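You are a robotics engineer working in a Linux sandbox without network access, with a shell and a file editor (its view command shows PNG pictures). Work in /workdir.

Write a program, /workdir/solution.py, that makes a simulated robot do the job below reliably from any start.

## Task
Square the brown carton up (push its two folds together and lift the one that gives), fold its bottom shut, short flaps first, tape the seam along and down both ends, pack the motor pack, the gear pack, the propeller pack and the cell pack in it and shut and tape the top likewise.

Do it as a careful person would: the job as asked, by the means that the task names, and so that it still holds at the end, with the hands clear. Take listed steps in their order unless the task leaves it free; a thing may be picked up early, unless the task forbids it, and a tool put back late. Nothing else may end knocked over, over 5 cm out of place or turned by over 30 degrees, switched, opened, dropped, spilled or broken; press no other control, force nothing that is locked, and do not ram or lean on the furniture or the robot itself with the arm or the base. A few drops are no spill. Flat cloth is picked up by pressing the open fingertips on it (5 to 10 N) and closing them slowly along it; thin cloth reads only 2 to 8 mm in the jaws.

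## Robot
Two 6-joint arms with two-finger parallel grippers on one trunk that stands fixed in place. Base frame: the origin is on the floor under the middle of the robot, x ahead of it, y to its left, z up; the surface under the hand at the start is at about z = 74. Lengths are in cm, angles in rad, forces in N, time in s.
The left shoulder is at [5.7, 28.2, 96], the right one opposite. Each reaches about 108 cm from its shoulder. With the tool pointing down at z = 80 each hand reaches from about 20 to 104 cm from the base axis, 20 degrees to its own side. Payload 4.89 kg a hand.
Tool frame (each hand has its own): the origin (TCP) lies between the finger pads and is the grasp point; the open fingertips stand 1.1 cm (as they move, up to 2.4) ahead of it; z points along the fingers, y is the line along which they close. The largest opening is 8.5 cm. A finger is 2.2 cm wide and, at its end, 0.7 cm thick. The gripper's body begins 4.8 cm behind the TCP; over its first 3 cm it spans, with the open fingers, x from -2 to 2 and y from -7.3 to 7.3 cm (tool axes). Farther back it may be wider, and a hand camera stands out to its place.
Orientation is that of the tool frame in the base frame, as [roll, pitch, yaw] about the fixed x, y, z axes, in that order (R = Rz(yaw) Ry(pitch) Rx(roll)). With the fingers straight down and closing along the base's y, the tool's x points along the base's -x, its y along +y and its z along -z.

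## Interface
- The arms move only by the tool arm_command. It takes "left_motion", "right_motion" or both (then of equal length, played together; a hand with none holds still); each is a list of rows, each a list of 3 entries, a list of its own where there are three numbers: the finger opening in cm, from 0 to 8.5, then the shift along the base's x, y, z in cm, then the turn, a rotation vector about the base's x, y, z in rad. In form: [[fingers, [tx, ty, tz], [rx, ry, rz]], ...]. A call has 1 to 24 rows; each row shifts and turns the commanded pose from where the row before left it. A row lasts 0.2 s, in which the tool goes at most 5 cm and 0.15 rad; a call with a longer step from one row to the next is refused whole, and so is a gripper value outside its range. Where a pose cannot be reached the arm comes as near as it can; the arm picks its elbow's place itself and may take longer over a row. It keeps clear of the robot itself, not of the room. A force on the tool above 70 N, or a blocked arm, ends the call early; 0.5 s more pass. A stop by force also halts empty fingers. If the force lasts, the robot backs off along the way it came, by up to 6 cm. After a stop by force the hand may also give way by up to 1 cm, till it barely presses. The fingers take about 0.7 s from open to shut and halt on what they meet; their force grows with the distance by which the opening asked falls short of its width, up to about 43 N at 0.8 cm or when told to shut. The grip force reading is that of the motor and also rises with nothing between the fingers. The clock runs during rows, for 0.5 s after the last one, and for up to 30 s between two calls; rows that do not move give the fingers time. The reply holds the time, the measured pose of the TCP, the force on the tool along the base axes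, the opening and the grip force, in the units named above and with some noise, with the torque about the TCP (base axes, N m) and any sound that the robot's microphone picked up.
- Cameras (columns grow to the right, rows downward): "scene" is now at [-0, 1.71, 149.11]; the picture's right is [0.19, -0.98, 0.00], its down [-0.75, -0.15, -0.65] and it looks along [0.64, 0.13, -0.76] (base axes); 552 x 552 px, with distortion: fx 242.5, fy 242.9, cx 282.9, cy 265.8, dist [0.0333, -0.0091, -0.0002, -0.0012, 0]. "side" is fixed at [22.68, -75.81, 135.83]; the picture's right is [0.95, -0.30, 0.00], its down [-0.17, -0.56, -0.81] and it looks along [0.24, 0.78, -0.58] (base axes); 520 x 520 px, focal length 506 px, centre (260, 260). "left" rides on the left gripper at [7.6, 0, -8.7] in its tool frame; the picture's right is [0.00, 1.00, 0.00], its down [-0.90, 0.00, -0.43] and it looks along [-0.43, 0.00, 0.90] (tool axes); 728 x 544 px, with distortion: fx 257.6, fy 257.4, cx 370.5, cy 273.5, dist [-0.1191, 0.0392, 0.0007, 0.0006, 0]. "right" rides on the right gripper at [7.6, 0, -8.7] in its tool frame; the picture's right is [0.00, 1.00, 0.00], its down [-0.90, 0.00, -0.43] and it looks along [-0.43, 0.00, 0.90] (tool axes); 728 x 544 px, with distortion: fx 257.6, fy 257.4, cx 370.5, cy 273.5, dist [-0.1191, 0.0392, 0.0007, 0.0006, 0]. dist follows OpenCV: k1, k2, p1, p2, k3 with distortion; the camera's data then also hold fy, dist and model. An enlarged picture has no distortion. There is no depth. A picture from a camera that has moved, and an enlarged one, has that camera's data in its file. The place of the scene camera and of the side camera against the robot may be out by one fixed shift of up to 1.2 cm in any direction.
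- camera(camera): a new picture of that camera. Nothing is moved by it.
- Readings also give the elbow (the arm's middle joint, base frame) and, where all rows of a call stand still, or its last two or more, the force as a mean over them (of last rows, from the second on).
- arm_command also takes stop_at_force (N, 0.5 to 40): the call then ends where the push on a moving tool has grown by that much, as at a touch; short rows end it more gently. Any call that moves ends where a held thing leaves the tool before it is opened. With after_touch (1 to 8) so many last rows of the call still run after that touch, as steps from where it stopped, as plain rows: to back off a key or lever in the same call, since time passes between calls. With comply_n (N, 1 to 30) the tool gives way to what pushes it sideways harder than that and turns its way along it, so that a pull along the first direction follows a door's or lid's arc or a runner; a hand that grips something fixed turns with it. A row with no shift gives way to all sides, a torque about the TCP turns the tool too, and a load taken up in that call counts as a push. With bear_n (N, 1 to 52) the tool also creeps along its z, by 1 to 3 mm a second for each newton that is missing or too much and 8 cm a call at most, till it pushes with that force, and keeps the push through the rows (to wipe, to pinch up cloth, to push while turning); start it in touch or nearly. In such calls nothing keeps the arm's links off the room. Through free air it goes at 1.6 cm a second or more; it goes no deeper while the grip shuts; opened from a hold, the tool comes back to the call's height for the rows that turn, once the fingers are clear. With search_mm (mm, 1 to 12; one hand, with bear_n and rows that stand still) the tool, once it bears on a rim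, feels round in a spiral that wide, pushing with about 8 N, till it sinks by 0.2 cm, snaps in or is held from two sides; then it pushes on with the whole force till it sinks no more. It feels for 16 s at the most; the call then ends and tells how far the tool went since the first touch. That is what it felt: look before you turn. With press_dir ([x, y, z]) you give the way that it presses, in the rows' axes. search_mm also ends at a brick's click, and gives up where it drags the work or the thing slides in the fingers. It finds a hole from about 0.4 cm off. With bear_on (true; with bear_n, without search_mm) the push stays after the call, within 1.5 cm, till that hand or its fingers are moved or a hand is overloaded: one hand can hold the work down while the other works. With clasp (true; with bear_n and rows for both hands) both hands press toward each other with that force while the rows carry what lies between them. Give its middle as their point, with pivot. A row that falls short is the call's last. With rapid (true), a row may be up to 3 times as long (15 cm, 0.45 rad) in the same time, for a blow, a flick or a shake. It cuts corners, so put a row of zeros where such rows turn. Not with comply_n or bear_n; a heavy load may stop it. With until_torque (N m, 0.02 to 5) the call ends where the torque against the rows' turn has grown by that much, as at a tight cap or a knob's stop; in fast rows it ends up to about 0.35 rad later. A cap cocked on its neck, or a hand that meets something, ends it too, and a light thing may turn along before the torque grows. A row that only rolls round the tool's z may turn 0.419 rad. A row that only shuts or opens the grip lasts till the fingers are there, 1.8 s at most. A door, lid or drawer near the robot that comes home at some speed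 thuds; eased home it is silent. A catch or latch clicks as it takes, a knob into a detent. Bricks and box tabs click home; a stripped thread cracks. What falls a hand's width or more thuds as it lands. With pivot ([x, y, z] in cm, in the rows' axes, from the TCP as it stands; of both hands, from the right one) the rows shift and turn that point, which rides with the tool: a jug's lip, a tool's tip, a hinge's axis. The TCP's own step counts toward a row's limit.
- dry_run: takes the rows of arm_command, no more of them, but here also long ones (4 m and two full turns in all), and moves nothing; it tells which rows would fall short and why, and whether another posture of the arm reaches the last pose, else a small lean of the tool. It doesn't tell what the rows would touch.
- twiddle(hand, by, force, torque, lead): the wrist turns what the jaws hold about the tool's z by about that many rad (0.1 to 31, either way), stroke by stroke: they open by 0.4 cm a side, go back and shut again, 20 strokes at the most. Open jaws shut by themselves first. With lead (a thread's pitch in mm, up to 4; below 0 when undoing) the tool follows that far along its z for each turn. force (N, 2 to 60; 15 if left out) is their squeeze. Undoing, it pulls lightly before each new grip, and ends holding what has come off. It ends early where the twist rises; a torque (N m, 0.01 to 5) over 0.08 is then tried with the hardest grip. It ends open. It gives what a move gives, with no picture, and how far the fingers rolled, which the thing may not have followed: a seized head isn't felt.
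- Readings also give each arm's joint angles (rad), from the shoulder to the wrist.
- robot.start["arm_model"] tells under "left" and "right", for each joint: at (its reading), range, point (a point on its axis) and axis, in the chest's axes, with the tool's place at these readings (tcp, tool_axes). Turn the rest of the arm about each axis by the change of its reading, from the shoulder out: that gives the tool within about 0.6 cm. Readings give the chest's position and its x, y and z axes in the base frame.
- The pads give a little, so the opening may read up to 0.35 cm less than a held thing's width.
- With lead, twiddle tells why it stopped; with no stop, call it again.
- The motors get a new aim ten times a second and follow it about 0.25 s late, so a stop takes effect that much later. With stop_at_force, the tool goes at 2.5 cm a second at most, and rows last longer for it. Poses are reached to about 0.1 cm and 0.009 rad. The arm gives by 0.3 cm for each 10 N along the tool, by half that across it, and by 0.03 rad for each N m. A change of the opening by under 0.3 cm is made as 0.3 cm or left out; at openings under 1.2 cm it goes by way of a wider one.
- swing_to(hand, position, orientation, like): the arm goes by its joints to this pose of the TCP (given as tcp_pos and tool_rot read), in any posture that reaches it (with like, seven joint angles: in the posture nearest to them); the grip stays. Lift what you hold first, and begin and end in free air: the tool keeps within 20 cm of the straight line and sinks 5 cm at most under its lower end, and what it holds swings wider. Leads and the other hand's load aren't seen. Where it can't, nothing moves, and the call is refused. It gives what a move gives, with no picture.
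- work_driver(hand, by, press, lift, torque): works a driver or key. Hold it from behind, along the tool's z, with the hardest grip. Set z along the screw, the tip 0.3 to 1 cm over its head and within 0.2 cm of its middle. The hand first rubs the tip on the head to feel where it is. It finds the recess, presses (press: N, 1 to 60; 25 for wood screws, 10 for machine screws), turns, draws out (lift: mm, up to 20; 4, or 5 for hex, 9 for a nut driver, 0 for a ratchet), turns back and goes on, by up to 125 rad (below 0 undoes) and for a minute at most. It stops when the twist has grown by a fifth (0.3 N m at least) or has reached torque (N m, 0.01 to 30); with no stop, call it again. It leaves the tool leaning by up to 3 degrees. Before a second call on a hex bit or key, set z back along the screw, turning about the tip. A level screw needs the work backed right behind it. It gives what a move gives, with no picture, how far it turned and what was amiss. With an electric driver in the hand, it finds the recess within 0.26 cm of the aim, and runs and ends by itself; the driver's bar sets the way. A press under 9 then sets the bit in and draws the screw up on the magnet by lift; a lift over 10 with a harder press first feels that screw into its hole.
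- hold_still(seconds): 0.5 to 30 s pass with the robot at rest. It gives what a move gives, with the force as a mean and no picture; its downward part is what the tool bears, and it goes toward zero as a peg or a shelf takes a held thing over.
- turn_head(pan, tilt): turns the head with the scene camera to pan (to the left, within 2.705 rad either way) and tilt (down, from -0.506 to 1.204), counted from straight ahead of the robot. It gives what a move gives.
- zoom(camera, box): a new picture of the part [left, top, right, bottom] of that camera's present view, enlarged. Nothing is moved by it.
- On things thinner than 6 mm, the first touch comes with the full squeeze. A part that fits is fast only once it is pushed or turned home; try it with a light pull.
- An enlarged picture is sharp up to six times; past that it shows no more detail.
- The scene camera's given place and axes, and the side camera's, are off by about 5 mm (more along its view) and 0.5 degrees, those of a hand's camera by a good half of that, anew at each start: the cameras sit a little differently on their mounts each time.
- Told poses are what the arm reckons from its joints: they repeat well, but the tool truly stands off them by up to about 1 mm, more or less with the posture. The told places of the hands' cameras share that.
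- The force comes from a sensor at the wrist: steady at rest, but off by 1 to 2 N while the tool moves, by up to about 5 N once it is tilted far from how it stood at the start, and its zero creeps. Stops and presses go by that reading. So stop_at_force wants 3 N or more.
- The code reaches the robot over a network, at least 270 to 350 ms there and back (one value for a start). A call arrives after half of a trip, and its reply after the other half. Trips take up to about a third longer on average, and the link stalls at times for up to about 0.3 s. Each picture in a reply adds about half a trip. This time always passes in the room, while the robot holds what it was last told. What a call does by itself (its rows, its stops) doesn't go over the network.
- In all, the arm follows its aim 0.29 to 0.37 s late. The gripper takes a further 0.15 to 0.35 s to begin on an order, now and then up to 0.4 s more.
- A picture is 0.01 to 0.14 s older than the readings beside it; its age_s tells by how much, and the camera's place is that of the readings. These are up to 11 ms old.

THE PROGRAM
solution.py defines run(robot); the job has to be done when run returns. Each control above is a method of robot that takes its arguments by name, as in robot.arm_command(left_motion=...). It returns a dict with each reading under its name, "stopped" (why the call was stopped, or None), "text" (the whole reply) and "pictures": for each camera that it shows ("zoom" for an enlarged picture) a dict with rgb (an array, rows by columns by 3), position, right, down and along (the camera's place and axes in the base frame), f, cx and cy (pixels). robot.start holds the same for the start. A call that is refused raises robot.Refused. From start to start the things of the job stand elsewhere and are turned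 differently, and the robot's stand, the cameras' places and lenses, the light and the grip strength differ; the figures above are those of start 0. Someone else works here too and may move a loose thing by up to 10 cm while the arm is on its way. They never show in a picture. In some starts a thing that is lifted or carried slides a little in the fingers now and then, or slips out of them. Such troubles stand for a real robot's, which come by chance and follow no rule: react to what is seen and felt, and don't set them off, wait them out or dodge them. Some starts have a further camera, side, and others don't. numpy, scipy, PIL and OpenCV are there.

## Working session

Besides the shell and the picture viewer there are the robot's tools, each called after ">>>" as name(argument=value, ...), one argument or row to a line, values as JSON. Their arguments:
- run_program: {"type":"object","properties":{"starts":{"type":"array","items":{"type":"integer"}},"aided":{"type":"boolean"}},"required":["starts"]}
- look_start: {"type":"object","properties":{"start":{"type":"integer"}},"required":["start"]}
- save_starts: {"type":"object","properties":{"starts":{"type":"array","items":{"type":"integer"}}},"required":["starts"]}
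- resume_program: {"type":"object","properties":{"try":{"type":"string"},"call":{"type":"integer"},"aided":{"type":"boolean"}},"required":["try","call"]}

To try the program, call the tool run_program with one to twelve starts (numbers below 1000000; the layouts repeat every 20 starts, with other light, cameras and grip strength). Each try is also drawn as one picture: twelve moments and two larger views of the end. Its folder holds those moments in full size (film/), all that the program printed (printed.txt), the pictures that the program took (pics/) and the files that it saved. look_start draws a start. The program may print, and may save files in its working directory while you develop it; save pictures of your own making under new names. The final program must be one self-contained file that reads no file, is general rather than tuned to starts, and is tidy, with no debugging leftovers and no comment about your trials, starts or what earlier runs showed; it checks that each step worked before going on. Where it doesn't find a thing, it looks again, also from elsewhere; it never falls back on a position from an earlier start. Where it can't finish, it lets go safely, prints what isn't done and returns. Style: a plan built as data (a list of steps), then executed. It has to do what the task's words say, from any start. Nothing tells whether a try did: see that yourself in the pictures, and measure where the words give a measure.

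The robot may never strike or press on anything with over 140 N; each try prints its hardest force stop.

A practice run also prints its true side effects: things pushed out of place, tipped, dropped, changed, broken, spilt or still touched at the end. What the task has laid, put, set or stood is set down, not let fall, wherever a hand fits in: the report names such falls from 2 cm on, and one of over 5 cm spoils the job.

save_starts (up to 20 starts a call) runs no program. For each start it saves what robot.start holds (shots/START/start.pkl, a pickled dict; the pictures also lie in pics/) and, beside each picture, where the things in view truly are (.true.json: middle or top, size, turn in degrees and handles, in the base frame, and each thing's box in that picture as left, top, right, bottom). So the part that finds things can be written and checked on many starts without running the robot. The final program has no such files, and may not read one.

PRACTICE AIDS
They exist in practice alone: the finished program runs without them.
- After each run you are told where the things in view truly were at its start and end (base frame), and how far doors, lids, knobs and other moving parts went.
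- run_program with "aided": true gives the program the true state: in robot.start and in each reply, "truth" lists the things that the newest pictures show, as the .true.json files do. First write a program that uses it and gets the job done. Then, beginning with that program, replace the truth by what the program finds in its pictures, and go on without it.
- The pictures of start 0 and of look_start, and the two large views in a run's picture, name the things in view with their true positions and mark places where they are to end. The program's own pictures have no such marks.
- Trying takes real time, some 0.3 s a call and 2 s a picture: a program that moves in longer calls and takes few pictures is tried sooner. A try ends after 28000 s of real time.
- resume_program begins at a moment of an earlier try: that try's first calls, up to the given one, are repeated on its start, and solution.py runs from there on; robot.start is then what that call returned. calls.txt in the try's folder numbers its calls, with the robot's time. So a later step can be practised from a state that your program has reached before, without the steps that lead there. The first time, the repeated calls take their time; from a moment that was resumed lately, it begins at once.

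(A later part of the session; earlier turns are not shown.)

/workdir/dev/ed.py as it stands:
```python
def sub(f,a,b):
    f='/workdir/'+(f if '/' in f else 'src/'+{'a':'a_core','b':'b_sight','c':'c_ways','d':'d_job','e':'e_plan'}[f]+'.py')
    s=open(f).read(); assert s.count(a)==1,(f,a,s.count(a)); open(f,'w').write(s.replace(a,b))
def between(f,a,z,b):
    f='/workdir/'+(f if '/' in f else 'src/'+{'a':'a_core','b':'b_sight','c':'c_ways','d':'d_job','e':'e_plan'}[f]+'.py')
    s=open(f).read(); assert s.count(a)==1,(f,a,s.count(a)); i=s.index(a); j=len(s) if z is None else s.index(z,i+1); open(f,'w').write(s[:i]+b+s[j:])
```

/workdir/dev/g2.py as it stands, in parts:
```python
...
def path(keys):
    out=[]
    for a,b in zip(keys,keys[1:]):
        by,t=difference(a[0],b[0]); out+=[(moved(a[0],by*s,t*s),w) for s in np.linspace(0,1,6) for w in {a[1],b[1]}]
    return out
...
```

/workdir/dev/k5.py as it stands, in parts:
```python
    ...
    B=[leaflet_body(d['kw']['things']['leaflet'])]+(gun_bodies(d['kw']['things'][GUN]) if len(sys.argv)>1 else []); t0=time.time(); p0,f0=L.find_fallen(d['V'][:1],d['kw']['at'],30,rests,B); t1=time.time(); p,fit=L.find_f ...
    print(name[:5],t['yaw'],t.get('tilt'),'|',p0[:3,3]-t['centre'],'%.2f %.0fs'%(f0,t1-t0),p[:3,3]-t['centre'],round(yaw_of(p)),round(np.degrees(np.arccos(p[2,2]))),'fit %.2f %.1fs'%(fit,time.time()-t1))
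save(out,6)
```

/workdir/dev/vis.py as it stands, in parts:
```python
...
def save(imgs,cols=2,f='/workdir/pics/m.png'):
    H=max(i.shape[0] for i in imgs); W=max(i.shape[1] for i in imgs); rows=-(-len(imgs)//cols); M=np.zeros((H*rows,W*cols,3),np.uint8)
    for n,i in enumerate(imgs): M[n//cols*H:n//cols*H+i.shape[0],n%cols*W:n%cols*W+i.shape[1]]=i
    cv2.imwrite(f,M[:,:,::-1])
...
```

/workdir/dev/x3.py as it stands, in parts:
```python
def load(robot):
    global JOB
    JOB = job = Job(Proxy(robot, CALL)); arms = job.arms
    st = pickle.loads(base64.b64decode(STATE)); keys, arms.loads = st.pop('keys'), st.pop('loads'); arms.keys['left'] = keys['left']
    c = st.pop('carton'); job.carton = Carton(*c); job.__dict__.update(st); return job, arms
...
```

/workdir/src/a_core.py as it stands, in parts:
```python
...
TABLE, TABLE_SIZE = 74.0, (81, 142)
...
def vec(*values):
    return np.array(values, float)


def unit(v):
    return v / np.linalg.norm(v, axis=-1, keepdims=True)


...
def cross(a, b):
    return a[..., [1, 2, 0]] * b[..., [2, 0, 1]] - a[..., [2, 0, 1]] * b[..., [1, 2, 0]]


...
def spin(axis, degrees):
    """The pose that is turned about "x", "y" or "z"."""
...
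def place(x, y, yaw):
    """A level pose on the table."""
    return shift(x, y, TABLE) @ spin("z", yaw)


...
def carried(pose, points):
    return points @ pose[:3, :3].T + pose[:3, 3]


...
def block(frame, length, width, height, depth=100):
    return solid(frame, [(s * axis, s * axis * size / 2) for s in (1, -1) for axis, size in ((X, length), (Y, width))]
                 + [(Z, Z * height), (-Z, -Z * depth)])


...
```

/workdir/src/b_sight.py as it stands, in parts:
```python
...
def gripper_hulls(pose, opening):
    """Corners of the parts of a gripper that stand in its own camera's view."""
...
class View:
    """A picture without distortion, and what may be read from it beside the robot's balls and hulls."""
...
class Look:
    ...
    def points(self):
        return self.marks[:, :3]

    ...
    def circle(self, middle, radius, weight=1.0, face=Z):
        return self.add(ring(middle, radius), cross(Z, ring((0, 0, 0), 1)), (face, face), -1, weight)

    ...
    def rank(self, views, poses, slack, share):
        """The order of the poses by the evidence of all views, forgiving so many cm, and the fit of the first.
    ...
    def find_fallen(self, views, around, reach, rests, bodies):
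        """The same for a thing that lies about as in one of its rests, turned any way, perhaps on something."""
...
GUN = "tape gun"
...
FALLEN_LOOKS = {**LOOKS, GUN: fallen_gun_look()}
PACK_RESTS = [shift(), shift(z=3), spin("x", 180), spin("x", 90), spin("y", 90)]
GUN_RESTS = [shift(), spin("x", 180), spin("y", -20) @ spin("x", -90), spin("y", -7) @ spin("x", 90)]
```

View /workdir/runs/090_start367/film.png

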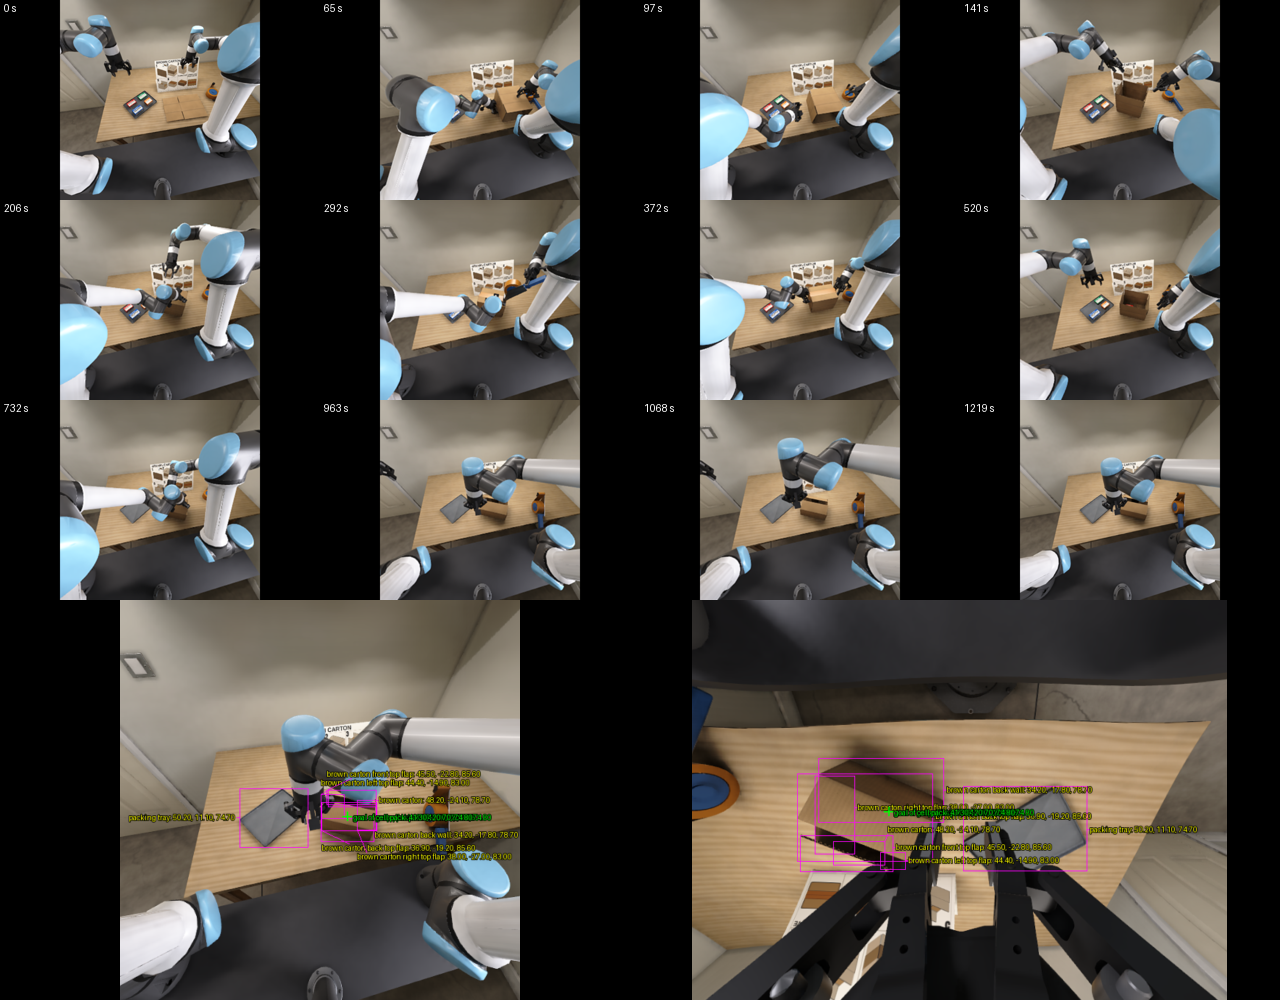

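```bash
cd /workdir && awk '$1>=350' runs/090_start367/calls.txt | awk '{printf "%s:%s:%s ", $1,$2,substr($4,1,3)}'; echo; ls runs/090_start367/pics | grep png | awk -F_ '$1>340' | tr '\n' ' '; ls runs/090_start367/film; python3 dev/sheet.py 090
```

```text
350:1038.1:arm 351:1039.4:arm 352:1040.6:arm 353:1042.0:arm 354:1043.4:arm 355:1044.7:arm 356:1046.6:arm 357:1049.3:arm 358:1052.2:arm 359:1068.0:arm 360:1069.5:arm 361:1075.4:arm 362:1081.2:arm 363:1087.1:arm 364:1091.6:arm 365:1092.8:arm 366:1094.1:arm 367:1095.4:arm 368:1096.7:arm 369:1098.0:arm 370:1099.6:arm 371:1102.3:arm 372:1105.3:arm 373:1121.3:arm 374:1122.7:arm 375:1128.7:arm 376:1134.5:arm 377:1140.4:arm 378:1145.0:arm 379:1146.3:arm 380:1147.6:arm 381:1148.8:arm 382:1150.1:arm 383:1151.6:arm 384:1152.9:arm 385:1154.7:arm 386:1157.5:arm 387:1160.4:arm 388:1175.2:arm 389:1176.8:arm 390:1182.6:arm 391:1188.5:arm 392:1194.3:arm 393:1198.9:arm 394:1200.2:arm 395:1201.5:arm 396:1202.7:arm 397:1204.0:arm 398:1205.2:arm 399:1206.5:arm 400:1208.0:arm 401:1209.3:arm 402:1211.0:arm 403:1213.7:arm 404:1214.9:arm 405:1216.6:arm 406:1219.3:arm 
341_right.png 343_right.png 347_right.png 351_right.png 353_right.png 357_right.png 362_right.png 364_right.png 367_right.png 00_0s.png
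01_65s.png
02_97s.png
03_141s.png
04_206s.png
05_292s.png
06_372s.png
07_520s.png
08_732s.png
09_963s.png
10_1068s.png
11_1219s.png
090_start252 [('164', '167'), ('432', '434')]
090_start253 [('223', '225'), ('308', '311'), ('528', '530')]
090_start254 [('168', '171'), ('404', '406')]
090_start255 [('173', '177'), ('215', '217'), ('416', '418')]
090_start256 [('174', '178'), ('411', '413')]
090_start257 [('172', '174'), ('409', '411')]
090_start258 [('158', '161'), ('385', '387')]
090_start259 [('194', '196'), ('423', '425')]
090_start362 [('230', '233'), ('488', '491')]
090_start367 [('160', '163')]
090_start371 [('174', '177'), ('426', '428')]
090_start376 [('087', '089'), ('163', '166'), ('398', '400')]
```

```bash
cd /workdir && grep -n camera runs/090_start367/calls.txt | tail -14 | awk '{printf "%s:%s ", $1,$2}'; echo; awk '$1>=285 && $1<350' runs/090_start367/calls.txt | awk '{printf "%s:%d%s ", $1,$2,($4=="camera"?"C":"")}'; echo; ls runs/090_start367/pics | grep png | tail -16 | tr '\n' ' '; python3 - <<'E'
import cv2,numpy as np,json
T=[]
for n in (341,343,347,351,353,357,362,364,367):
    f=f'runs/090_start367/pics/{n}_right'; im=cv2.resize(cv2.imread(f+'.png'),(437,326),interpolation=cv2.INTER_AREA); c=json.load(open(f+'.json'))
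    cv2.putText(im,f"{n} {np.round(c['position']).astype(int)}",(4,20),0,0.6,(0,255,255),2); T.append(im)
cv2.imwrite('pics/m2.png',np.vstack([np.hstack(T[i:i+3]) for i in (0,3,6)]))
E
```

```text
268:268:707.8 281:281:743.1 282:282:743.8 285:285:754.4 290:290:766.2 297:297:782.5 299:299:792.0 303:303:806.7 306:306:821.9 308:308:833.9 312:312:848.3 316:316:868.4 318:318:879.1 321:321:891.6 
285:754C 286:757 287:760 288:763 289:765 290:766C 291:771 292:772 293:774 294:775 295:778 296:782 297:782C 298:791 299:792C 300:798 301:804 302:806 303:806C 304:819 305:821 306:821C 307:833 308:833C 309:840 310:846 311:848 312:848C 313:860 314:866 315:868 316:868C 317:878 318:879C 319:885 320:891 321:891C 322:913 323:916 324:918 325:920 326:922 327:929 328:932 329:951 330:957 331:961 332:962 333:968 334:974 335:980 336:985 337:986 338:987 339:989 340:990 341:993 342:996 343:1012 344:1013 345:1019 346:1025 347:1031 348:1035 349:1036 
298_right.png 309_left.png 310_right.png 324_left.png 325_right.png 328_right.png 333_right.png 341_right.png 343_right.png 347_right.png 351_right.png 353_right.png 357_right.png 362_right.png 364_right.png 367_right.png 
```

View /workdir/pics/m2.png

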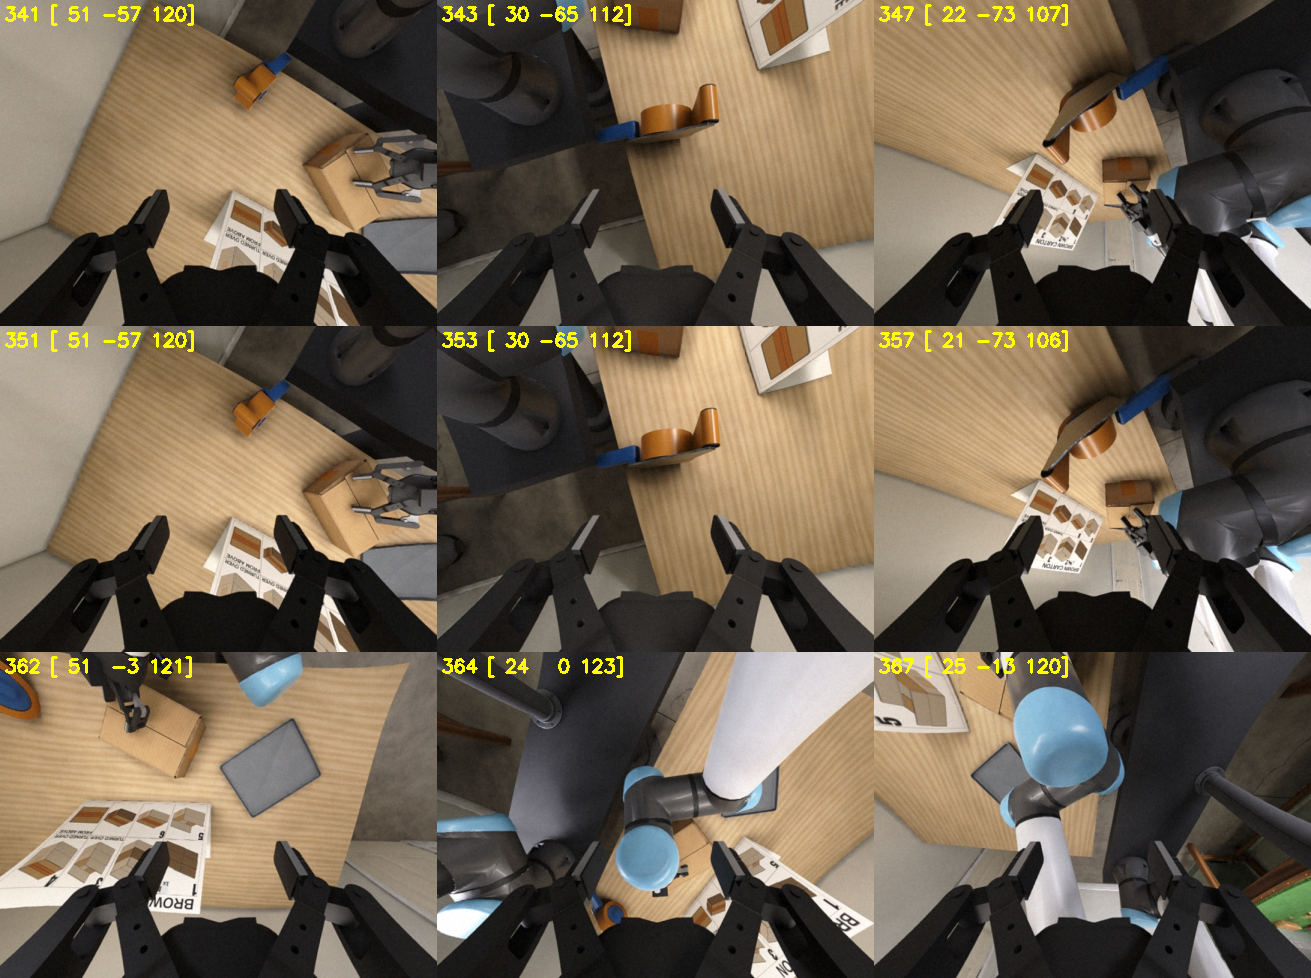

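```bash
cd /workdir && sed -n "$(grep -n '^class Look' src/b_sight.py | cut -d: -f1),$(grep -n '^def ' src/b_sight.py | awk -F: -v a=$(grep -n 'def find_fallen' src/b_sight.py | cut -d: -f1) '$1>a{print $1; exit}')p" src/b_sight.py; grep -n -B1 -A6 "^GUN_RESTS" src/*.py
```

```text
class Look:
    """How a thing looks: marks on its edges and coloured patches, in its own frame, true within the slack."""

    def __init__(self, slack=0.0, by_area=False):
        self.marks, self.slack, self.by_area = np.zeros((0, 14), np.float32), slack, by_area

    @property
    def points(self):
        return self.marks[:, :3]

    def add(self, points, tangents, faces, kind, weight):
        rows = np.zeros((len(points), 14), np.float32)
        rows[:, :3], rows[:, 3:6], rows[:, 6:12], rows[:, 12], rows[:, 13] = \
            points, tangents, np.ravel(faces), kind, weight / len(points)
        self.marks = np.vstack([self.marks, rows])
        return self

    def line(self, start, end, weight=1.0, faces=(Z, Z), count=8):
        start, end = vec(*start), vec(*end)
        points = start + np.outer((np.arange(count) + 0.5) / count, end - start)
        return self.add(points, unit(end - start), faces, -1, weight)

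    def outline(self, corners, weight=1.0, count=8):
        for start, end in zip(corners, corners[1:] + corners[:1]):
            self.line(start, end, weight, count=count)
        return self

    def circle(self, middle, radius, weight=1.0, face=Z):
        return self.add(ring(middle, radius), cross(Z, ring((0, 0, 0), 1)), (face, face), -1, weight)

    def box(self, length, width, bottom, top, x=0.0, rest=1.0, weight=1.0, count=8):
        """The edges of a box, of which the top ones weigh most. Each shows where one of its two faces does."""
        corners = [vec(*corner) + X * x for corner in corners_of(length, width, 0)]
        low, high, normals = Z * bottom, Z * top, [X, Y, -X, -Y]
        for i, normal in enumerate(normals):
            start, end = corners[i], corners[(i + 1) % 4]
            self.line(start + high, end + high, weight, (normal, Z), count)
            self.line(start + low, end + low, rest, (normal, -Z), count)
            self.line(start + low, start + high, rest * min(1, (top - bottom) / width), (normal, normals[i - 1]), count)
        return self

    def placed(self, frame):
        self.marks[:, :12] = (self.marks[:, :12].reshape(-1, 3) @ frame[:3, :3].T).reshape(-1, 12)
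        self.marks[:, :3] += frame[:3, 3]
        return self

    def patch(self, colour, points, weight=1.0, face=Z):
        return self.add(np.array(points, float), X, (face, face), COLOURS.index(colour), weight)

    def evidence(self, view, sheet, poses):
        """For each pose: how well the marks in view fit, and their weight."""
        turns, origins, axes = map(np.float32, (poses[:, :3, :3], poses[:, :3, 3] - view.position, view.axes))
        points, tangents, face, other_face = np.split(self.marks[:, :12].T, 4)
        x, y, depth = (axes @ turns @ points + (origins @ axes.T)[:, :, None]).transpose(1, 0, 2)
        tx, ty, tz = (axes @ turns @ tangents).transpose(1, 0, 2)
        x, y = x / np.maximum(depth, 1), y / np.maximum(depth, 1)
        direction = np.rint(np.arctan2(ty - y * tz, tx - x * tz) * (DIRECTIONS / np.pi)).astype(np.int32) % DIRECTIONS
        layer = np.where(self.marks[:, 12] < 0, direction, DIRECTIONS + self.marks[:, 12])
        height, width = view.open.shape
        u, v = np.clip(view.cx + view.f * x, 0, width - 1), np.clip(view.cy + view.f * y, 0, height - 1)
        eye = -(origins[:, None] @ turns)[:, 0]
        facing = np.maximum(*(eye @ normal - (points * normal).sum(0) for normal in (face, other_face)))
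        facing /= np.maximum(depth, 1)
        in_sight = (facing > 0.1) & (depth > 1) & (view.open[v.astype(np.int32), u.astype(np.int32)] > 0)
        weights = self.marks[:, 13] * in_sight
        if self.by_area:
            weights *= 3 * np.minimum(facing, 1)
        values = cv2.remap(sheet, u.astype(np.float32), (v + layer * height).astype(np.float32), cv2.INTER_LINEAR)
        return np.array([(values * weights).sum(1), weights.sum(1)])

    def rank(self, views, poses, slack, share):
        """The order of the poses by the evidence of all views, forgiving so many cm, and the fit of the first.

        A fit is above 0 for a likeness. It is less where not even this share of the marks is in view.
        """
        total = np.zeros((2, len(poses)))
        middle = carried(poses.mean(0), self.points.mean(0))
        for view in views:
            sheet = view.sheet(min(max(slack, self.slack) * view.f / np.linalg.norm(middle - view.position), 20))
            for i in range(0, len(poses), 4000):
                total[:, i:i + 4000] += self.evidence(view, sheet, poses[i:i + 4000])
        order = np.argsort(-total[0])
        return order, total[0, order[0]] / max(total[1, order[0]], share * self.marks[:, 13].sum())

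    def find(self, views, around, reach, swing, step, rise=0.0, share=0.5):
        """The best pose within a level reach, a rise and a swing about the vertical from another, and its fit."""
        radius = np.linalg.norm(self.marks[:, :2], axis=1).mean()
        cell = vec(step, step, step, min(15.0, math.degrees(step / radius)))
        counts = np.ceil(vec(reach, reach, rise, swing) / cell)
        spots = lattice(*counts) * cell
        for keep in (60, 30, 12, 6, 4, 3, 2, 1):
            poses = about(around[:3, 3], poses_at(spots)) @ around
            order, fit = self.rank(views, poses, cell[0] / 2, share)
            if cell[0] < 0.06 or keep == 1:
                return poses[order[0]], fit
            cell /= 2
            spots = spots[order[:keep], None] + lattice(*2 * np.sign(counts)) * cell
            spots = np.unique(spots.reshape(-1, 4).round(4), axis=0)

    def find_fallen(self, views, around, reach, rests, bodies):
        """The same for a thing that lies about as in one of its rests, turned any way, perhaps on something."""
        rng, middle = np.random.default_rng(0), self.points.mean(0)
        radius = np.linalg.norm(self.points - middle, axis=1).mean()
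        spots = place(*around[:2], 0) @ poses_at(lattice(*np.ceil(vec(reach, reach, 0, 24) / 2)) * (2, 2, 0, 15))
        heights = [0.2 - ((self.points - middle) @ rest[2, :3]).min() for rest in rests]
        poses = np.concatenate([spots @ shift(z=z) @ rest @ shift(*-middle) for z, rest in zip(heights, rests)])
        for spread in 1.2 * 0.8 ** np.arange(14):
            free = distance_to(bodies, poses[:, :3, :3] @ middle + poses[:, :3, 3]) > 0.5
            poses = poses[free] if free.any() else poses
            order, fit = self.rank(views, poses, spread, 0.25)
            best = poses[order[:int(10 + 150 * spread ** 2)]]
            poses = np.repeat(best, 6000 // len(best), 0)
            centres = poses[:, :3, :3] @ middle
            turns = Rotation.from_rotvec(rng.normal(0, 0.7 * spread / radius, centres.shape))
            poses[:, :3, :3] = turns.as_matrix() @ poses[:, :3, :3]
            poses[:, :3, 3] += centres - turns.apply(centres) + rng.normal(0, 0.6 * spread, centres.shape)
            lowest = (poses[:, 2, :3] @ self.points.T).min(1) + poses[:, 2, 3] - TABLE
            poses[:, 2, 3] -= np.where(lowest < spread + 0.2, lowest, 0)
            poses = np.concatenate([best, poses])
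        return best[0], fit


def poses_at(spots):
src/b_sight.py-419-PACK_RESTS = [shift(), shift(z=3), spin("x", 180), spin("x", 90), spin("y", 90)]
src/b_sight.py:420:GUN_RESTS = [shift(), spin("x", 180), spin("y", -20) @ spin("x", -90), spin("y", -7) @ spin("x", 90)]
```

```bash
cd /workdir && sed -n "$(grep -n '^def gun_look' src/b_sight.py | cut -d: -f1),+32p" src/b_sight.py; sed -n "$(grep -n '^def grasps_of' src/c_ways.py | cut -d: -f1),+24p" src/c_ways.py; grep -n -A8 "^def gun_bodies" src/*.py | cut -d- -f3-
```

```text
def gun_look():
    """Its origin lies under the handle, and its x points to the nose."""
    hub = (13.05, 2.65, 5.8)
    look = Look().circle(hub, 3.5, 2).circle(hub, 5.3).box(13, 2.2, 1.4, 4.4, 0.6, 0.5, 0.5)
    look.patch("blue", ring(hub, 2.4)).patch("orange", ring(hub, 4.5))
    return look.patch("blue", grid(np.linspace(-5, 5, 8), (0,), 3.5), 2)


def fallen_gun_look():
    """From any side. A bare metal plate hides most of the roll from below."""
    look, hub = gun_look(), vec(13.05, 2.65, 0)
    for face, out in ((Y, 1.1), (-Y, 1.1), (-Z, 1.5)):
        look.patch("blue", [vec(x, 0, 2.9) + face * out for x in np.linspace(-5, 5, 8)], 2, face)
    for face in ring((0, 0, 0), 1, 12):
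        look.patch("orange", [hub + 5.3 * face + Z * z for z in (1.5, 3, 4.5)], 0.3, face)
        look.add(hub + 5.3 * face + np.outer((0.5, 5.6), Z), cross(Z, face), (face, face), -1, 0.2)
    look.patch("blue", ring(hub + Z * 0.5, 2.6)[2:7], 0.8, -Z)
    look.patch("other", grid((7, 10, 13, 16), (-0.5, 2), 0), 1.5, -Z)
    for radius, first, last in ((3.5, 2, 7), (5.3, 0, 8)):
        look.add(ring(hub + Z * 0.5, radius)[first:last], cross(Z, ring((0, 0, 0), 1))[first:last], (-Z, -Z), -1, 0.8)
    plate = [vec(x, y, 0) for x, y in ((5.4, 4), (5.4, -1.3), (19, -3.1), (23.6, -4.4), (24.2, -3.4), (16.3, 3.9))]
    for start, end in zip(plate, plate[1:] + plate[:1]):
        look.line(start, end, np.linalg.norm(end - start) / 10, (-Z, unit(cross(end - start, Z))), 6)
    look.line((18.5, 3.2, 5.4), (21.5, -2.1, 5.4), 0.6).line((24.75, -3.35, 0.6), (24.75, -3.35, 5.4), 0.6, (Y, -Y))
    return look.circle((23.55, -3.35, 5.6), 1.2, 0.6)


def grasp_seen(view, tool, grasp):
    """The hand's pose in the frame of the gun that it holds, from the outline of the blue handle, and the fit.

    Since the given grasp, the gun may have slid along its handle and turned about the pads.
    """
    normals = unit(np.array([point for point in lattice(2, 2, 2) if abs(point).max() == 2], float))
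def grasps_of(name, pose):
    """The hand's poses in a thing's frame for taking it by the side that is up."""
    if name == GUN:
        backs = {0: (0.5, 4), 90: (2.3, 4.5), 180: (6.5,), -90: (2.3, 4.5)}    # these keep clear of its plate
        up = {side: (pose @ spin("x", side))[2, 2] for side in backs}
        return [gun_grasp(lean, back, side, turn) for side in up if up[side] > 0.6 * max(up.values())
                for lean in (-5, 12, 32, 52) for turn in (0, 180) for back in backs[side]]
    grasps = []
    for turn in sorted(Rotation.create_group("O"), key=lambda turn: pose[2, :3] @ turn.apply(Z))[:4]:
        attitude = moved(shift(), 0, turn.as_rotvec())
        along, across, height = spans(name, attitude)
        if across < 7.6 and along > min(across, height):
            grasps.append(attitude @ shift(z=min(height - 1, 3) - height / 2 - finger_reach(across)))
    return grasps


def load_of(name, grasp):
    """Balls that cover a thing, in the frame of the hand that holds it."""
    balls = GUN_BALLS if name == GUN else np.array([[x, 0, 0, 2.4] for x in (-2, 2)])
    return np.column_stack([carried(np.linalg.inv(grasp), balls[:, :3]), balls[:, 3]])


def gun_bodies(gun):
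    """Its roll, its nose and its handle."""
    roll = [(normal, normal * 5.3) for normal in ring((0, 0, 0), 1, 8)] + [(Z, Z * 5.8), (-Z, -Z * 0.2)]
src/c_ways.py:293:def gun_bodies(gun):
    """Its roll, its nose and its handle."""
    roll = [(normal, normal * 5.3) for normal in ring((0, 0, 0), 1, 8)] + [(Z, Z * 5.8), (-Z, -Z * 0.2)]
    return [solid(gun @ shift(13.05, 2.65), roll), block(gun @ shift(21, -1.5), 8, 7, 5.6, 0.2),
            block(gun @ shift(1), 14, 3, 4.5, 0.2)]


def pack_body(name, pose):
    length, width, height = SIZES[name]
```

```bash
cd /workdir && sed -n "$(grep -n '^class View' src/b_sight.py | cut -d: -f1),+34p" src/b_sight.py; cat > dev/pic.py <<'E'
import glob,json,cv2,numpy as np
exec(''.join(open(f).read() for f in sorted(glob.glob('/workdir/src/*.py'))))
np.set_printoptions(precision=2,suppress=True,linewidth=170)
def load(run,n,cam='right'):
    f=f'/workdir/runs/{run}/pics/{n:03d}_{cam}'; c=json.load(open(f+'.json')); c['rgb']=cv2.imread(f+'.png')[:,:,::-1].copy()
    r,d,a=(vec(*c[k]) for k in ('right','down','along')); tool=np.eye(4)
    tool[:3,0]=unit(-0.9*d-0.43*a); tool[:3,1]=r; tool[:3,2]=cross(tool[:3,0],r); tool[:3,3]=vec(*c['position'])-tool[:3,:3]@vec(7.6,0,-8.7)
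    v=View(c,(),gripper_hulls(tool,8.5)); v.pic=c; return v
def draw(v,pts):
    c=v.pic; im=c['rgb'][:,:,::-1].copy(); P=(pts-vec(*c['position']))@np.array([c['right'],c['down'],c['along']]).T
    uv=cv2.projectPoints(P.astype(float),np.zeros(3),np.zeros(3),np.array([[c['f'],0,c['cx']],[0,c['fy'],c['cy']],[0,0,1.]]),vec(*c['dist']))[0][:,0]
    im=cv2.resize(im,None,fx=2,fy=2)
    for u,w in uv: cv2.circle(im,(int(2*u),int(2*w)),1,(0,255,0),-1)
    u,w=(2*uv.mean(0)).astype(int); im=cv2.copyMakeBorder(im,200,200,200,200,0); return im[w+20:w+380,u:u+400]
E
cat > dev/t367.py <<'E'
exec(open('/workdir/dev/pic.py').read())
R='090_start367'; V={n:load(R,n) for n in (341,343,347,362,364,367)}; look=FALLEN_LOOKS[GUN]; far=[block(place(0,100,0),1,1,1)]
def rep(t,p,f): print(t,'mid',carried(p,look.points.mean(0)),'up',p[2,:3],'fit %.2f'%f)
p,f=look.find_fallen([V[341]],vec(35,-55,74),14,GUN_RESTS,far); rep('one',p,f); m=carried(p,look.points.mean(0))
p,f=look.find_fallen([V[343],V[347]],m,4,GUN_RESTS,far); rep('two',p,f)
best=None
for side in (-90,90):
  for pitch in range(-80,81,20):
    p,f=look.find_fallen([V[341],V[343],V[347]],m,8,[spin('y',pitch)@spin('x',side)],far); rep(f'{side} {pitch}',p,f)
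    if best is None or f>best[1]: best=p,f
cv2.imwrite('/workdir/pics/m2.png',np.hstack([draw(V[n],carried(best[0],look.points)) for n in (341,343,347)]))
E
python3 dev/t367.py
```

```text
class View:
    """A picture without distortion, and what may be read from it beside the robot's balls and hulls."""

    def __init__(self, picture, balls=(), hulls=()):
        self.position = np.array(picture["position"], float)
        self.axes = np.array([picture[name] for name in ("right", "down", "along")], float)
        self.f, self.cx, self.cy = picture["f"], picture["cx"], picture["cy"]
        rgb = np.ascontiguousarray(picture["rgb"])
        if picture.get("dist") is not None:
            ideal, real = (np.array([[self.f, 0, self.cx], [0, fy, self.cy], [0, 0, 1]])
                           for fy in (self.f, picture.get("fy", self.f)))
            rgb = cv2.undistort(rgb, real, np.array(picture["dist"], float), None, ideal)
        self.rgb = rgb.astype(np.float32) / 255
        self.filled = cv2.erode((rgb.max(-1) > 0).astype(np.uint8), np.ones((5, 5)), borderValue=0)
        self.open = self.filled.copy()
        for points in hulls:
            cv2.fillConvexPoly(self.open, cv2.convexHull(self.pixels(points).astype(np.int32)), 0)
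        for *centre, radius in balls:
            right, down, depth = self.axes @ (centre - self.position)
            if depth > 2 * radius:
                middle = int(self.cx + self.f * right / depth), int(self.cy + self.f * down / depth)
                cv2.circle(self.open, middle, int(self.f * radius / depth), 0, -1)
        self.edges, self.colours = edge_maps(self.rgb), colour_maps(self.rgb)

    def pixels(self, points):
        local = (points - self.position) @ self.axes.T
        return self.f * local[..., :2] / np.maximum(local[..., 2:], 1) + (self.cx, self.cy)

    def shades(self, points):
        """At each point, how much more red than blue there is and the log of the brightness; NaN out of view."""
        red, green, blue = cv2.split(cv2.blur(self.rgb, (3, 3)))
        u, v = self.pixels(points).astype(np.float32).T[:, None]
        shades = np.where(self.open, [(red - blue) / (red + blue + 0.05), np.log(red + green + blue + 0.1)], math.nan)
        return np.array([cv2.remap(shade, u, v, cv2.INTER_NEAREST, borderValue=math.nan)[0] for shade in shades])

one mid [ 32.31 -56.63  82.77] up [ 0.55 -0.83  0.11] fit 0.29
two mid [ 29.7  -56.98  79.7 ] up [ 0.36 -0.93 -0.03] fit 0.16
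-90 -80 mid [ 30.74 -58.05  85.69] up [ 0.71 -0.59  0.38] fit 0.09
-90 -60 mid [ 31.39 -57.42  81.42] up [ 0.47 -0.88  0.02] fit 0.12
-90 -40 mid [ 31.32 -57.23  80.51] up [ 0.41 -0.91 -0.03] fit 0.13
-90 -20 mid [ 29.64 -56.99  79.77] up [ 0.36 -0.93 -0.03] fit 0.12
-90 0 mid [ 29.65 -56.99  79.79] up [ 0.36 -0.93 -0.03] fit 0.12
-90 20 mid [ 29.64 -56.98  79.8 ] up [ 0.37 -0.93 -0.03] fit 0.13
-90 40 mid [ 29.85 -56.96  80.36] up [ 0.22 -0.97 -0.11] fit 0.08
-90 60 mid [ 22.94 -65.09  89.68] up [-0.88 -0.44 -0.16] fit 0.00
-90 80 mid [ 40.64 -57.53  90.64] up [-0.97  0.22  0.13] fit 0.02
90 -80 mid [ 28.   -58.89  88.97] up [ 0.91  0.41 -0.04] fit 0.04
90 -60 mid [ 30.76 -58.22  84.84] up [ 0.59  0.8  -0.08] fit 0.08
90 -40 mid [ 30.24 -58.3   85.3 ] up [ 0.62  0.78 -0.1 ] fit 0.07
90 -20 mid [ 30.45 -57.36  78.13] up [ 0.13  0.99 -0.07] fit 0.10
90 0 mid [ 30.47 -57.37  78.13] up [ 0.13  0.99 -0.07] fit 0.10
90 20 mid [ 30.45 -57.37  78.11] up [ 0.13  0.99 -0.07] fit 0.10
90 40 mid [ 37.73 -58.98  89.74] up [-0.89  0.42  0.16] fit -0.02
90 60 mid [ 40.61 -57.53  90.67] up [-0.97  0.22  0.14] fit 0.02
90 80 mid [ 40.61 -57.53  90.65] up [-0.97  0.22  0.14] fit 0.02
```

View /workdir/pics/m2.png

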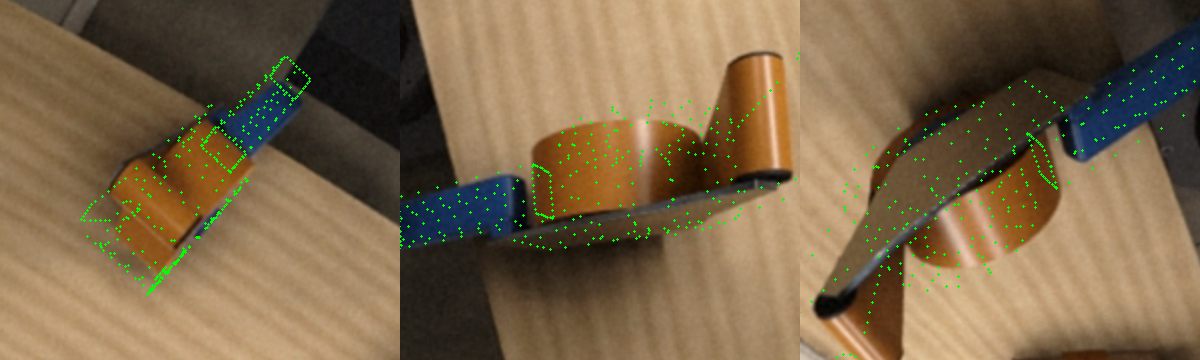

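```bash
cd /workdir && cat > dev/t367.py <<'E'
exec(open('/workdir/dev/pic.py').read())
R='090_start367'; V={n:load(R,n) for n in (341,343,347)}; look=FALLEN_LOOKS[GUN]; far=[block(place(0,100,0),1,1,1)]
def rep(t,p,f): print(t,'mid',carried(p,look.points.mean(0)),'up',p[2,:3],'fit %.2f'%f,'handle end',carried(p,vec(-5.9,0,2.9)),'hub',carried(p,vec(13.05,2.65,3)),'roller',carried(p,vec(23.55,-3.35,3)))
best=None
for TABLE in (74,72,70,68,66):
    p,f=look.find_fallen(list(V.values()),vec(31,-57,0),6,[spin('y',q)@spin('x',-90) for q in (-20,-35,-50)],far); rep(f'{TABLE}',p,f)
    if best is None or f>best[1]: best=p,f
cv2.imwrite('/workdir/pics/m2.png',np.hstack([draw(V[n],carried(best[0],look.points)) for n in (341,343,347)]))
import pickle; print(pickle.load(open('/workdir/dev/lay7.pkl','rb'))['table'])
E
python3 dev/t367.py
```

```text
74 mid [ 29.65 -56.99  79.8 ] up [ 0.37 -0.93 -0.03] fit 0.12 handle end [ 15.06 -54.94  75.06] hub [ 33.45 -57.76  79.51] roller [ 40.97 -58.75  88.93]
72 mid [ 29.82 -56.86  79.53] up [ 0.48 -0.88 -0.05] fit 0.22 handle end [ 15.95 -54.57  73.03] hub [ 33.59 -57.76  79.72] roller [ 39.94 -58.54  89.98]
70 mid [ 29.68 -56.7   78.64] up [ 0.55 -0.84  0.03] fit 0.31 handle end [ 16.54 -53.87  70.95] hub [ 33.41 -57.65  79.14] roller [ 38.71 -59.09  89.92]
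68 mid [ 29.74 -56.67  78.45] up [ 0.53 -0.85  0.  ] fit 0.34 handle end [ 16.36 -54.06  71.08] hub [ 33.48 -57.6   78.86] roller [ 39.09 -58.79  89.51]
66 mid [ 29.73 -56.68  78.47] up [ 0.53 -0.85  0.  ] fit 0.34 handle end [ 16.37 -54.08  71.08] hub [ 33.48 -57.6   78.89] roller [ 39.07 -58.8   89.55]
(np.float64(63.8438), np.float64(-27.7969), np.float64(-0.2649000000000001))
```

View /workdir/pics/m2.png

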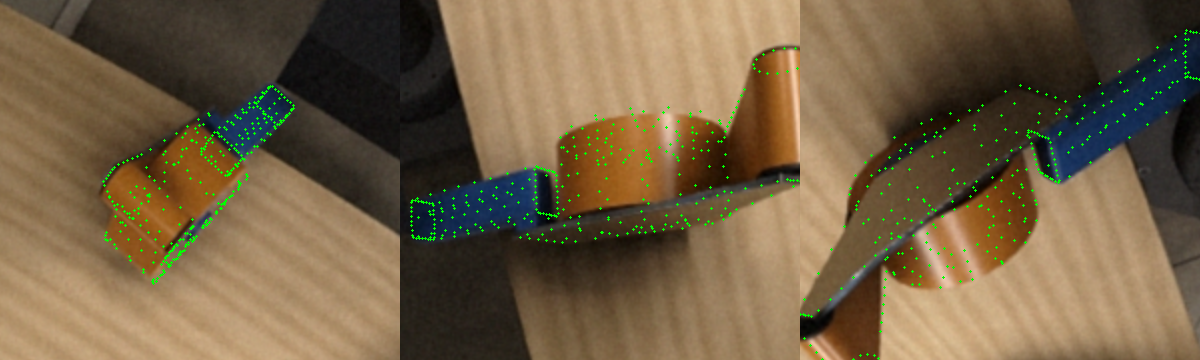

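```bash
cd /workdir && python3 - <<'E'
exec(open('dev/ed.py').read())
sub('b','''    def find_fallen(self, views, around, reach, rests, bodies):
        """The same for a thing that lies about as in one of its rests, turned any way, perhaps on something."""
''','''    def lowest(self, poses, table):
        """For each pose, how high it lies over the table. What stands out over the edge may hang down."""
        local = np.float32(np.linalg.inv(table) @ poses)
        x, y, z = (local[:, :3, :3] @ self.points.T + local[:, :3, 3:]).transpose(1, 0, 2)
        return np.where((abs(x) < TABLE_SIZE[0] / 2 - 2) & (abs(y) < TABLE_SIZE[1] / 2 - 2), z, math.inf).min(1)

    def find_fallen(self, views, around, reach, rests, bodies, table):
        """The same for a thing that lies about as in one of its rests, turned any way, perhaps on something."""
''')
sub('b','''            lowest = (poses[:, 2, :3] @ self.points.T).min(1) + poses[:, 2, 3] - TABLE
''','''            lowest = self.lowest(poses, table)
''')
E
cat > dev/t367.py <<'E'
exec(open('/workdir/dev/pic.py').read())
import time
R='090_start367'; V={n:load(R,n) for n in (341,343,347,351,353,357,362,364,367)}; look=FALLEN_LOOKS[GUN]; far=[block(place(0,100,0),1,1,1)]
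def rep(t,p,f): print(t,'mid',carried(p,look.points.mean(0)),'up',p[2,:3],'fit %.2f'%f)
for dx in (0,-1.5):
  table=place(63.84+dx,-27.8,-0.26)
  for ns,at,reach in (((341,343,347),(35,-55),14),((351,353,357),(35,-55),32),((362,364,367),(50,-3),26)):
    t=time.time(); p,f=look.find_fallen([V[ns[0]]],vec(*at,74),reach,GUN_RESTS,far,table); rep(f'{ns[0]} one',p,f); m=carried(p,look.points.mean(0))
    p,f=look.find_fallen([V[n] for n in ns[1:]],m,4,GUN_RESTS,far,table); rep('    two',p,f)
    print('    first view agrees', [round(float(look.rank([V[ns[0]]],p[None],s,0.25)[1]),2) for s in (0.3,0.6,1.0)], '%.0fs'%(time.time()-t))
    if ns[0]==341 and dx==0: np.save('/tmp/g367.npy',p)
E
python3 dev/t367.py; grep -n "find_fallen" dev/*.py | cut -d: -f1 | uniq | tr '\n' ' '; grep -l "fallen " runs/*/printed.txt | wc -l
```

```text
341 one mid [ 30.05 -56.62  79.07] up [ 0.53 -0.85  0.08] fit 0.36
    two mid [ 29.65 -56.76  78.78] up [ 0.55 -0.84 -0.  ] fit 0.34
    first view agrees [0.32, 0.34, 0.33] 8s
351 one mid [ 29.94 -56.86  79.06] up [ 0.52 -0.85  0.07] fit 0.37
    two mid [ 29.69 -56.78  78.78] up [ 0.55 -0.83  0.  ] fit 0.34
    first view agrees [0.33, 0.34, 0.33] 9s
362 one mid [24.42 -0.08 80.52] up [ 0.23 -0.94  0.24] fit 0.18
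    two mid [20.17  2.34 77.02] up [ 0.21 -0.11 -0.97] fit 0.03
    first view agrees [-0.08, -0.09, -0.08] 9s
341 one mid [ 30.09 -56.89  79.05] up [ 0.53 -0.84  0.08] fit 0.36
    two mid [ 29.63 -56.77  78.8 ] up [ 0.55 -0.84 -0.  ] fit 0.34
    first view agrees [0.32, 0.34, 0.34] 8s
351 one mid [ 30.06 -56.84  79.05] up [ 0.53 -0.85  0.07] fit 0.37
    two mid [ 29.7  -56.78  78.78] up [ 0.55 -0.83  0.  ] fit 0.34
    first view agrees [0.33, 0.34, 0.33] 8s
362 one mid [24.43 -0.12 80.52] up [ 0.23 -0.94  0.24] fit 0.18
    two mid [20.19  2.31 77.25] up [ 0.21 -0.11 -0.97] fit 0.03
    first view agrees [-0.08, -0.08, -0.08] 8s
dev/k2.py dev/k5.py dev/t367.py dev/tail.py 24
```

```bash
cd /workdir && cat > dev/t_agree.py <<'E'
exec(open('/workdir/dev/pic.py').read())
import pickle,os,re,sys
from multiprocessing import Pool
def mk(raw):
    p,b,h=raw; p=dict(p); p['rgb']=cv2.imdecode(p['rgb'],1); return View(p,b,h)
jobs=[]
for d in sorted(glob.glob('/workdir/runs/0[6-8]*')):
    t=open(d+'/printed.txt').read() if os.path.exists(d+'/printed.txt') else ''
    L=re.findall(r'(\d+) fallen (.*?) views (\d) reach (\d+) .* fit (-?[\d.]+)(.*)',t)
    for a,b in zip(L,L[1:]):
        if b[3]=='4' and a[3]!='4' and all(os.path.exists(f'{d}/see{int(x[0]):03d}.pkl') for x in (a,b)): jobs.append((d,a,b))
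def work(j):
    d,a,b=j; A,B=(pickle.load(open(f'{d}/see{int(x[0]):03d}.pkl','rb')) for x in (a,b)); name=b[1]; look=FALLEN_LOOKS[name]
    table=place(*pickle.load(open(f"/workdir/dev/lay{int(d.split('start')[1])%20}.pkl",'rb'))['table'])
    try:
        if not B['who'].startswith('fallen') or not A['who'].startswith('fallen'): return None
        p,f=look.find_fallen([mk(v) for v in B['views']],*B['args'][:2],GUN_RESTS if name==GUN else PACK_RESTS,B['args'][3],table)
    except Exception as e: return f'{d[14:]} {e!r}'[:80]
    g=look.rank([mk(v) for v in A['views']],p[None],0.6,0.25)[1]
    return f'{d[14:]} {name[:4]} old {a[4]}/{b[4]} new {f:.2f} agree {g:.2f}{b[5][:24]}'
with Pool(4) as P: print('\n'.join(r for r in P.map(work,jobs) if r))
E
timeout 550 python3 dev/t_agree.py
```

```text
(no output)
```

```bash
cd /workdir && ls runs/085_start136/see*.pkl | xargs -n1 basename | head -20 | tr '\n' ' '; grep "fallen" runs/085_start136/printed.txt | head -4; grep -l " fallen " runs/*/printed.txt | cut -d/ -f2 | tr '\n' ' '
```

```text
see009.pkl see023.pkl see034.pkl see045.pkl see061.pkl see074.pkl see077.pkl see091.pkl see097.pkl see099.pkl see113.pkl see115.pkl see120.pkl see122.pkl see124.pkl see127.pkl see189.pkl see192.pkl see195.pkl see198.pkl   91 fallen tape gun views 1 reach 14 [35.9 -30.3 77.2] up [0.4 -0.9 -0.0] fit 0.41
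  97 fallen tape gun views 2 reach 4 [35.9 -30.5 77.1] up [0.4 -0.9 0.1] fit 0.31
  115 fallen tape gun views 1 reach 14 [63.7 -44.2 74.1] up [0.0 0.1 1.0] fit 0.26
  120 fallen tape gun views 2 reach 4 [63.7 -44.0 74.0] up [0.0 -0.0 1.0] fit 0.19
069_start27 070_start20 070_start21 070_start23 070_start24 071_start21 074_start50 074_start66 074_start68 074_start85 077_start100 077_start106 077_start107 077_start112 078_start100 079_start106 080_start106 081_start107 082_start106 083_start106 084_start106 085_start127 085_start131 085_start136 xargs: basename: terminated by signal 13
```

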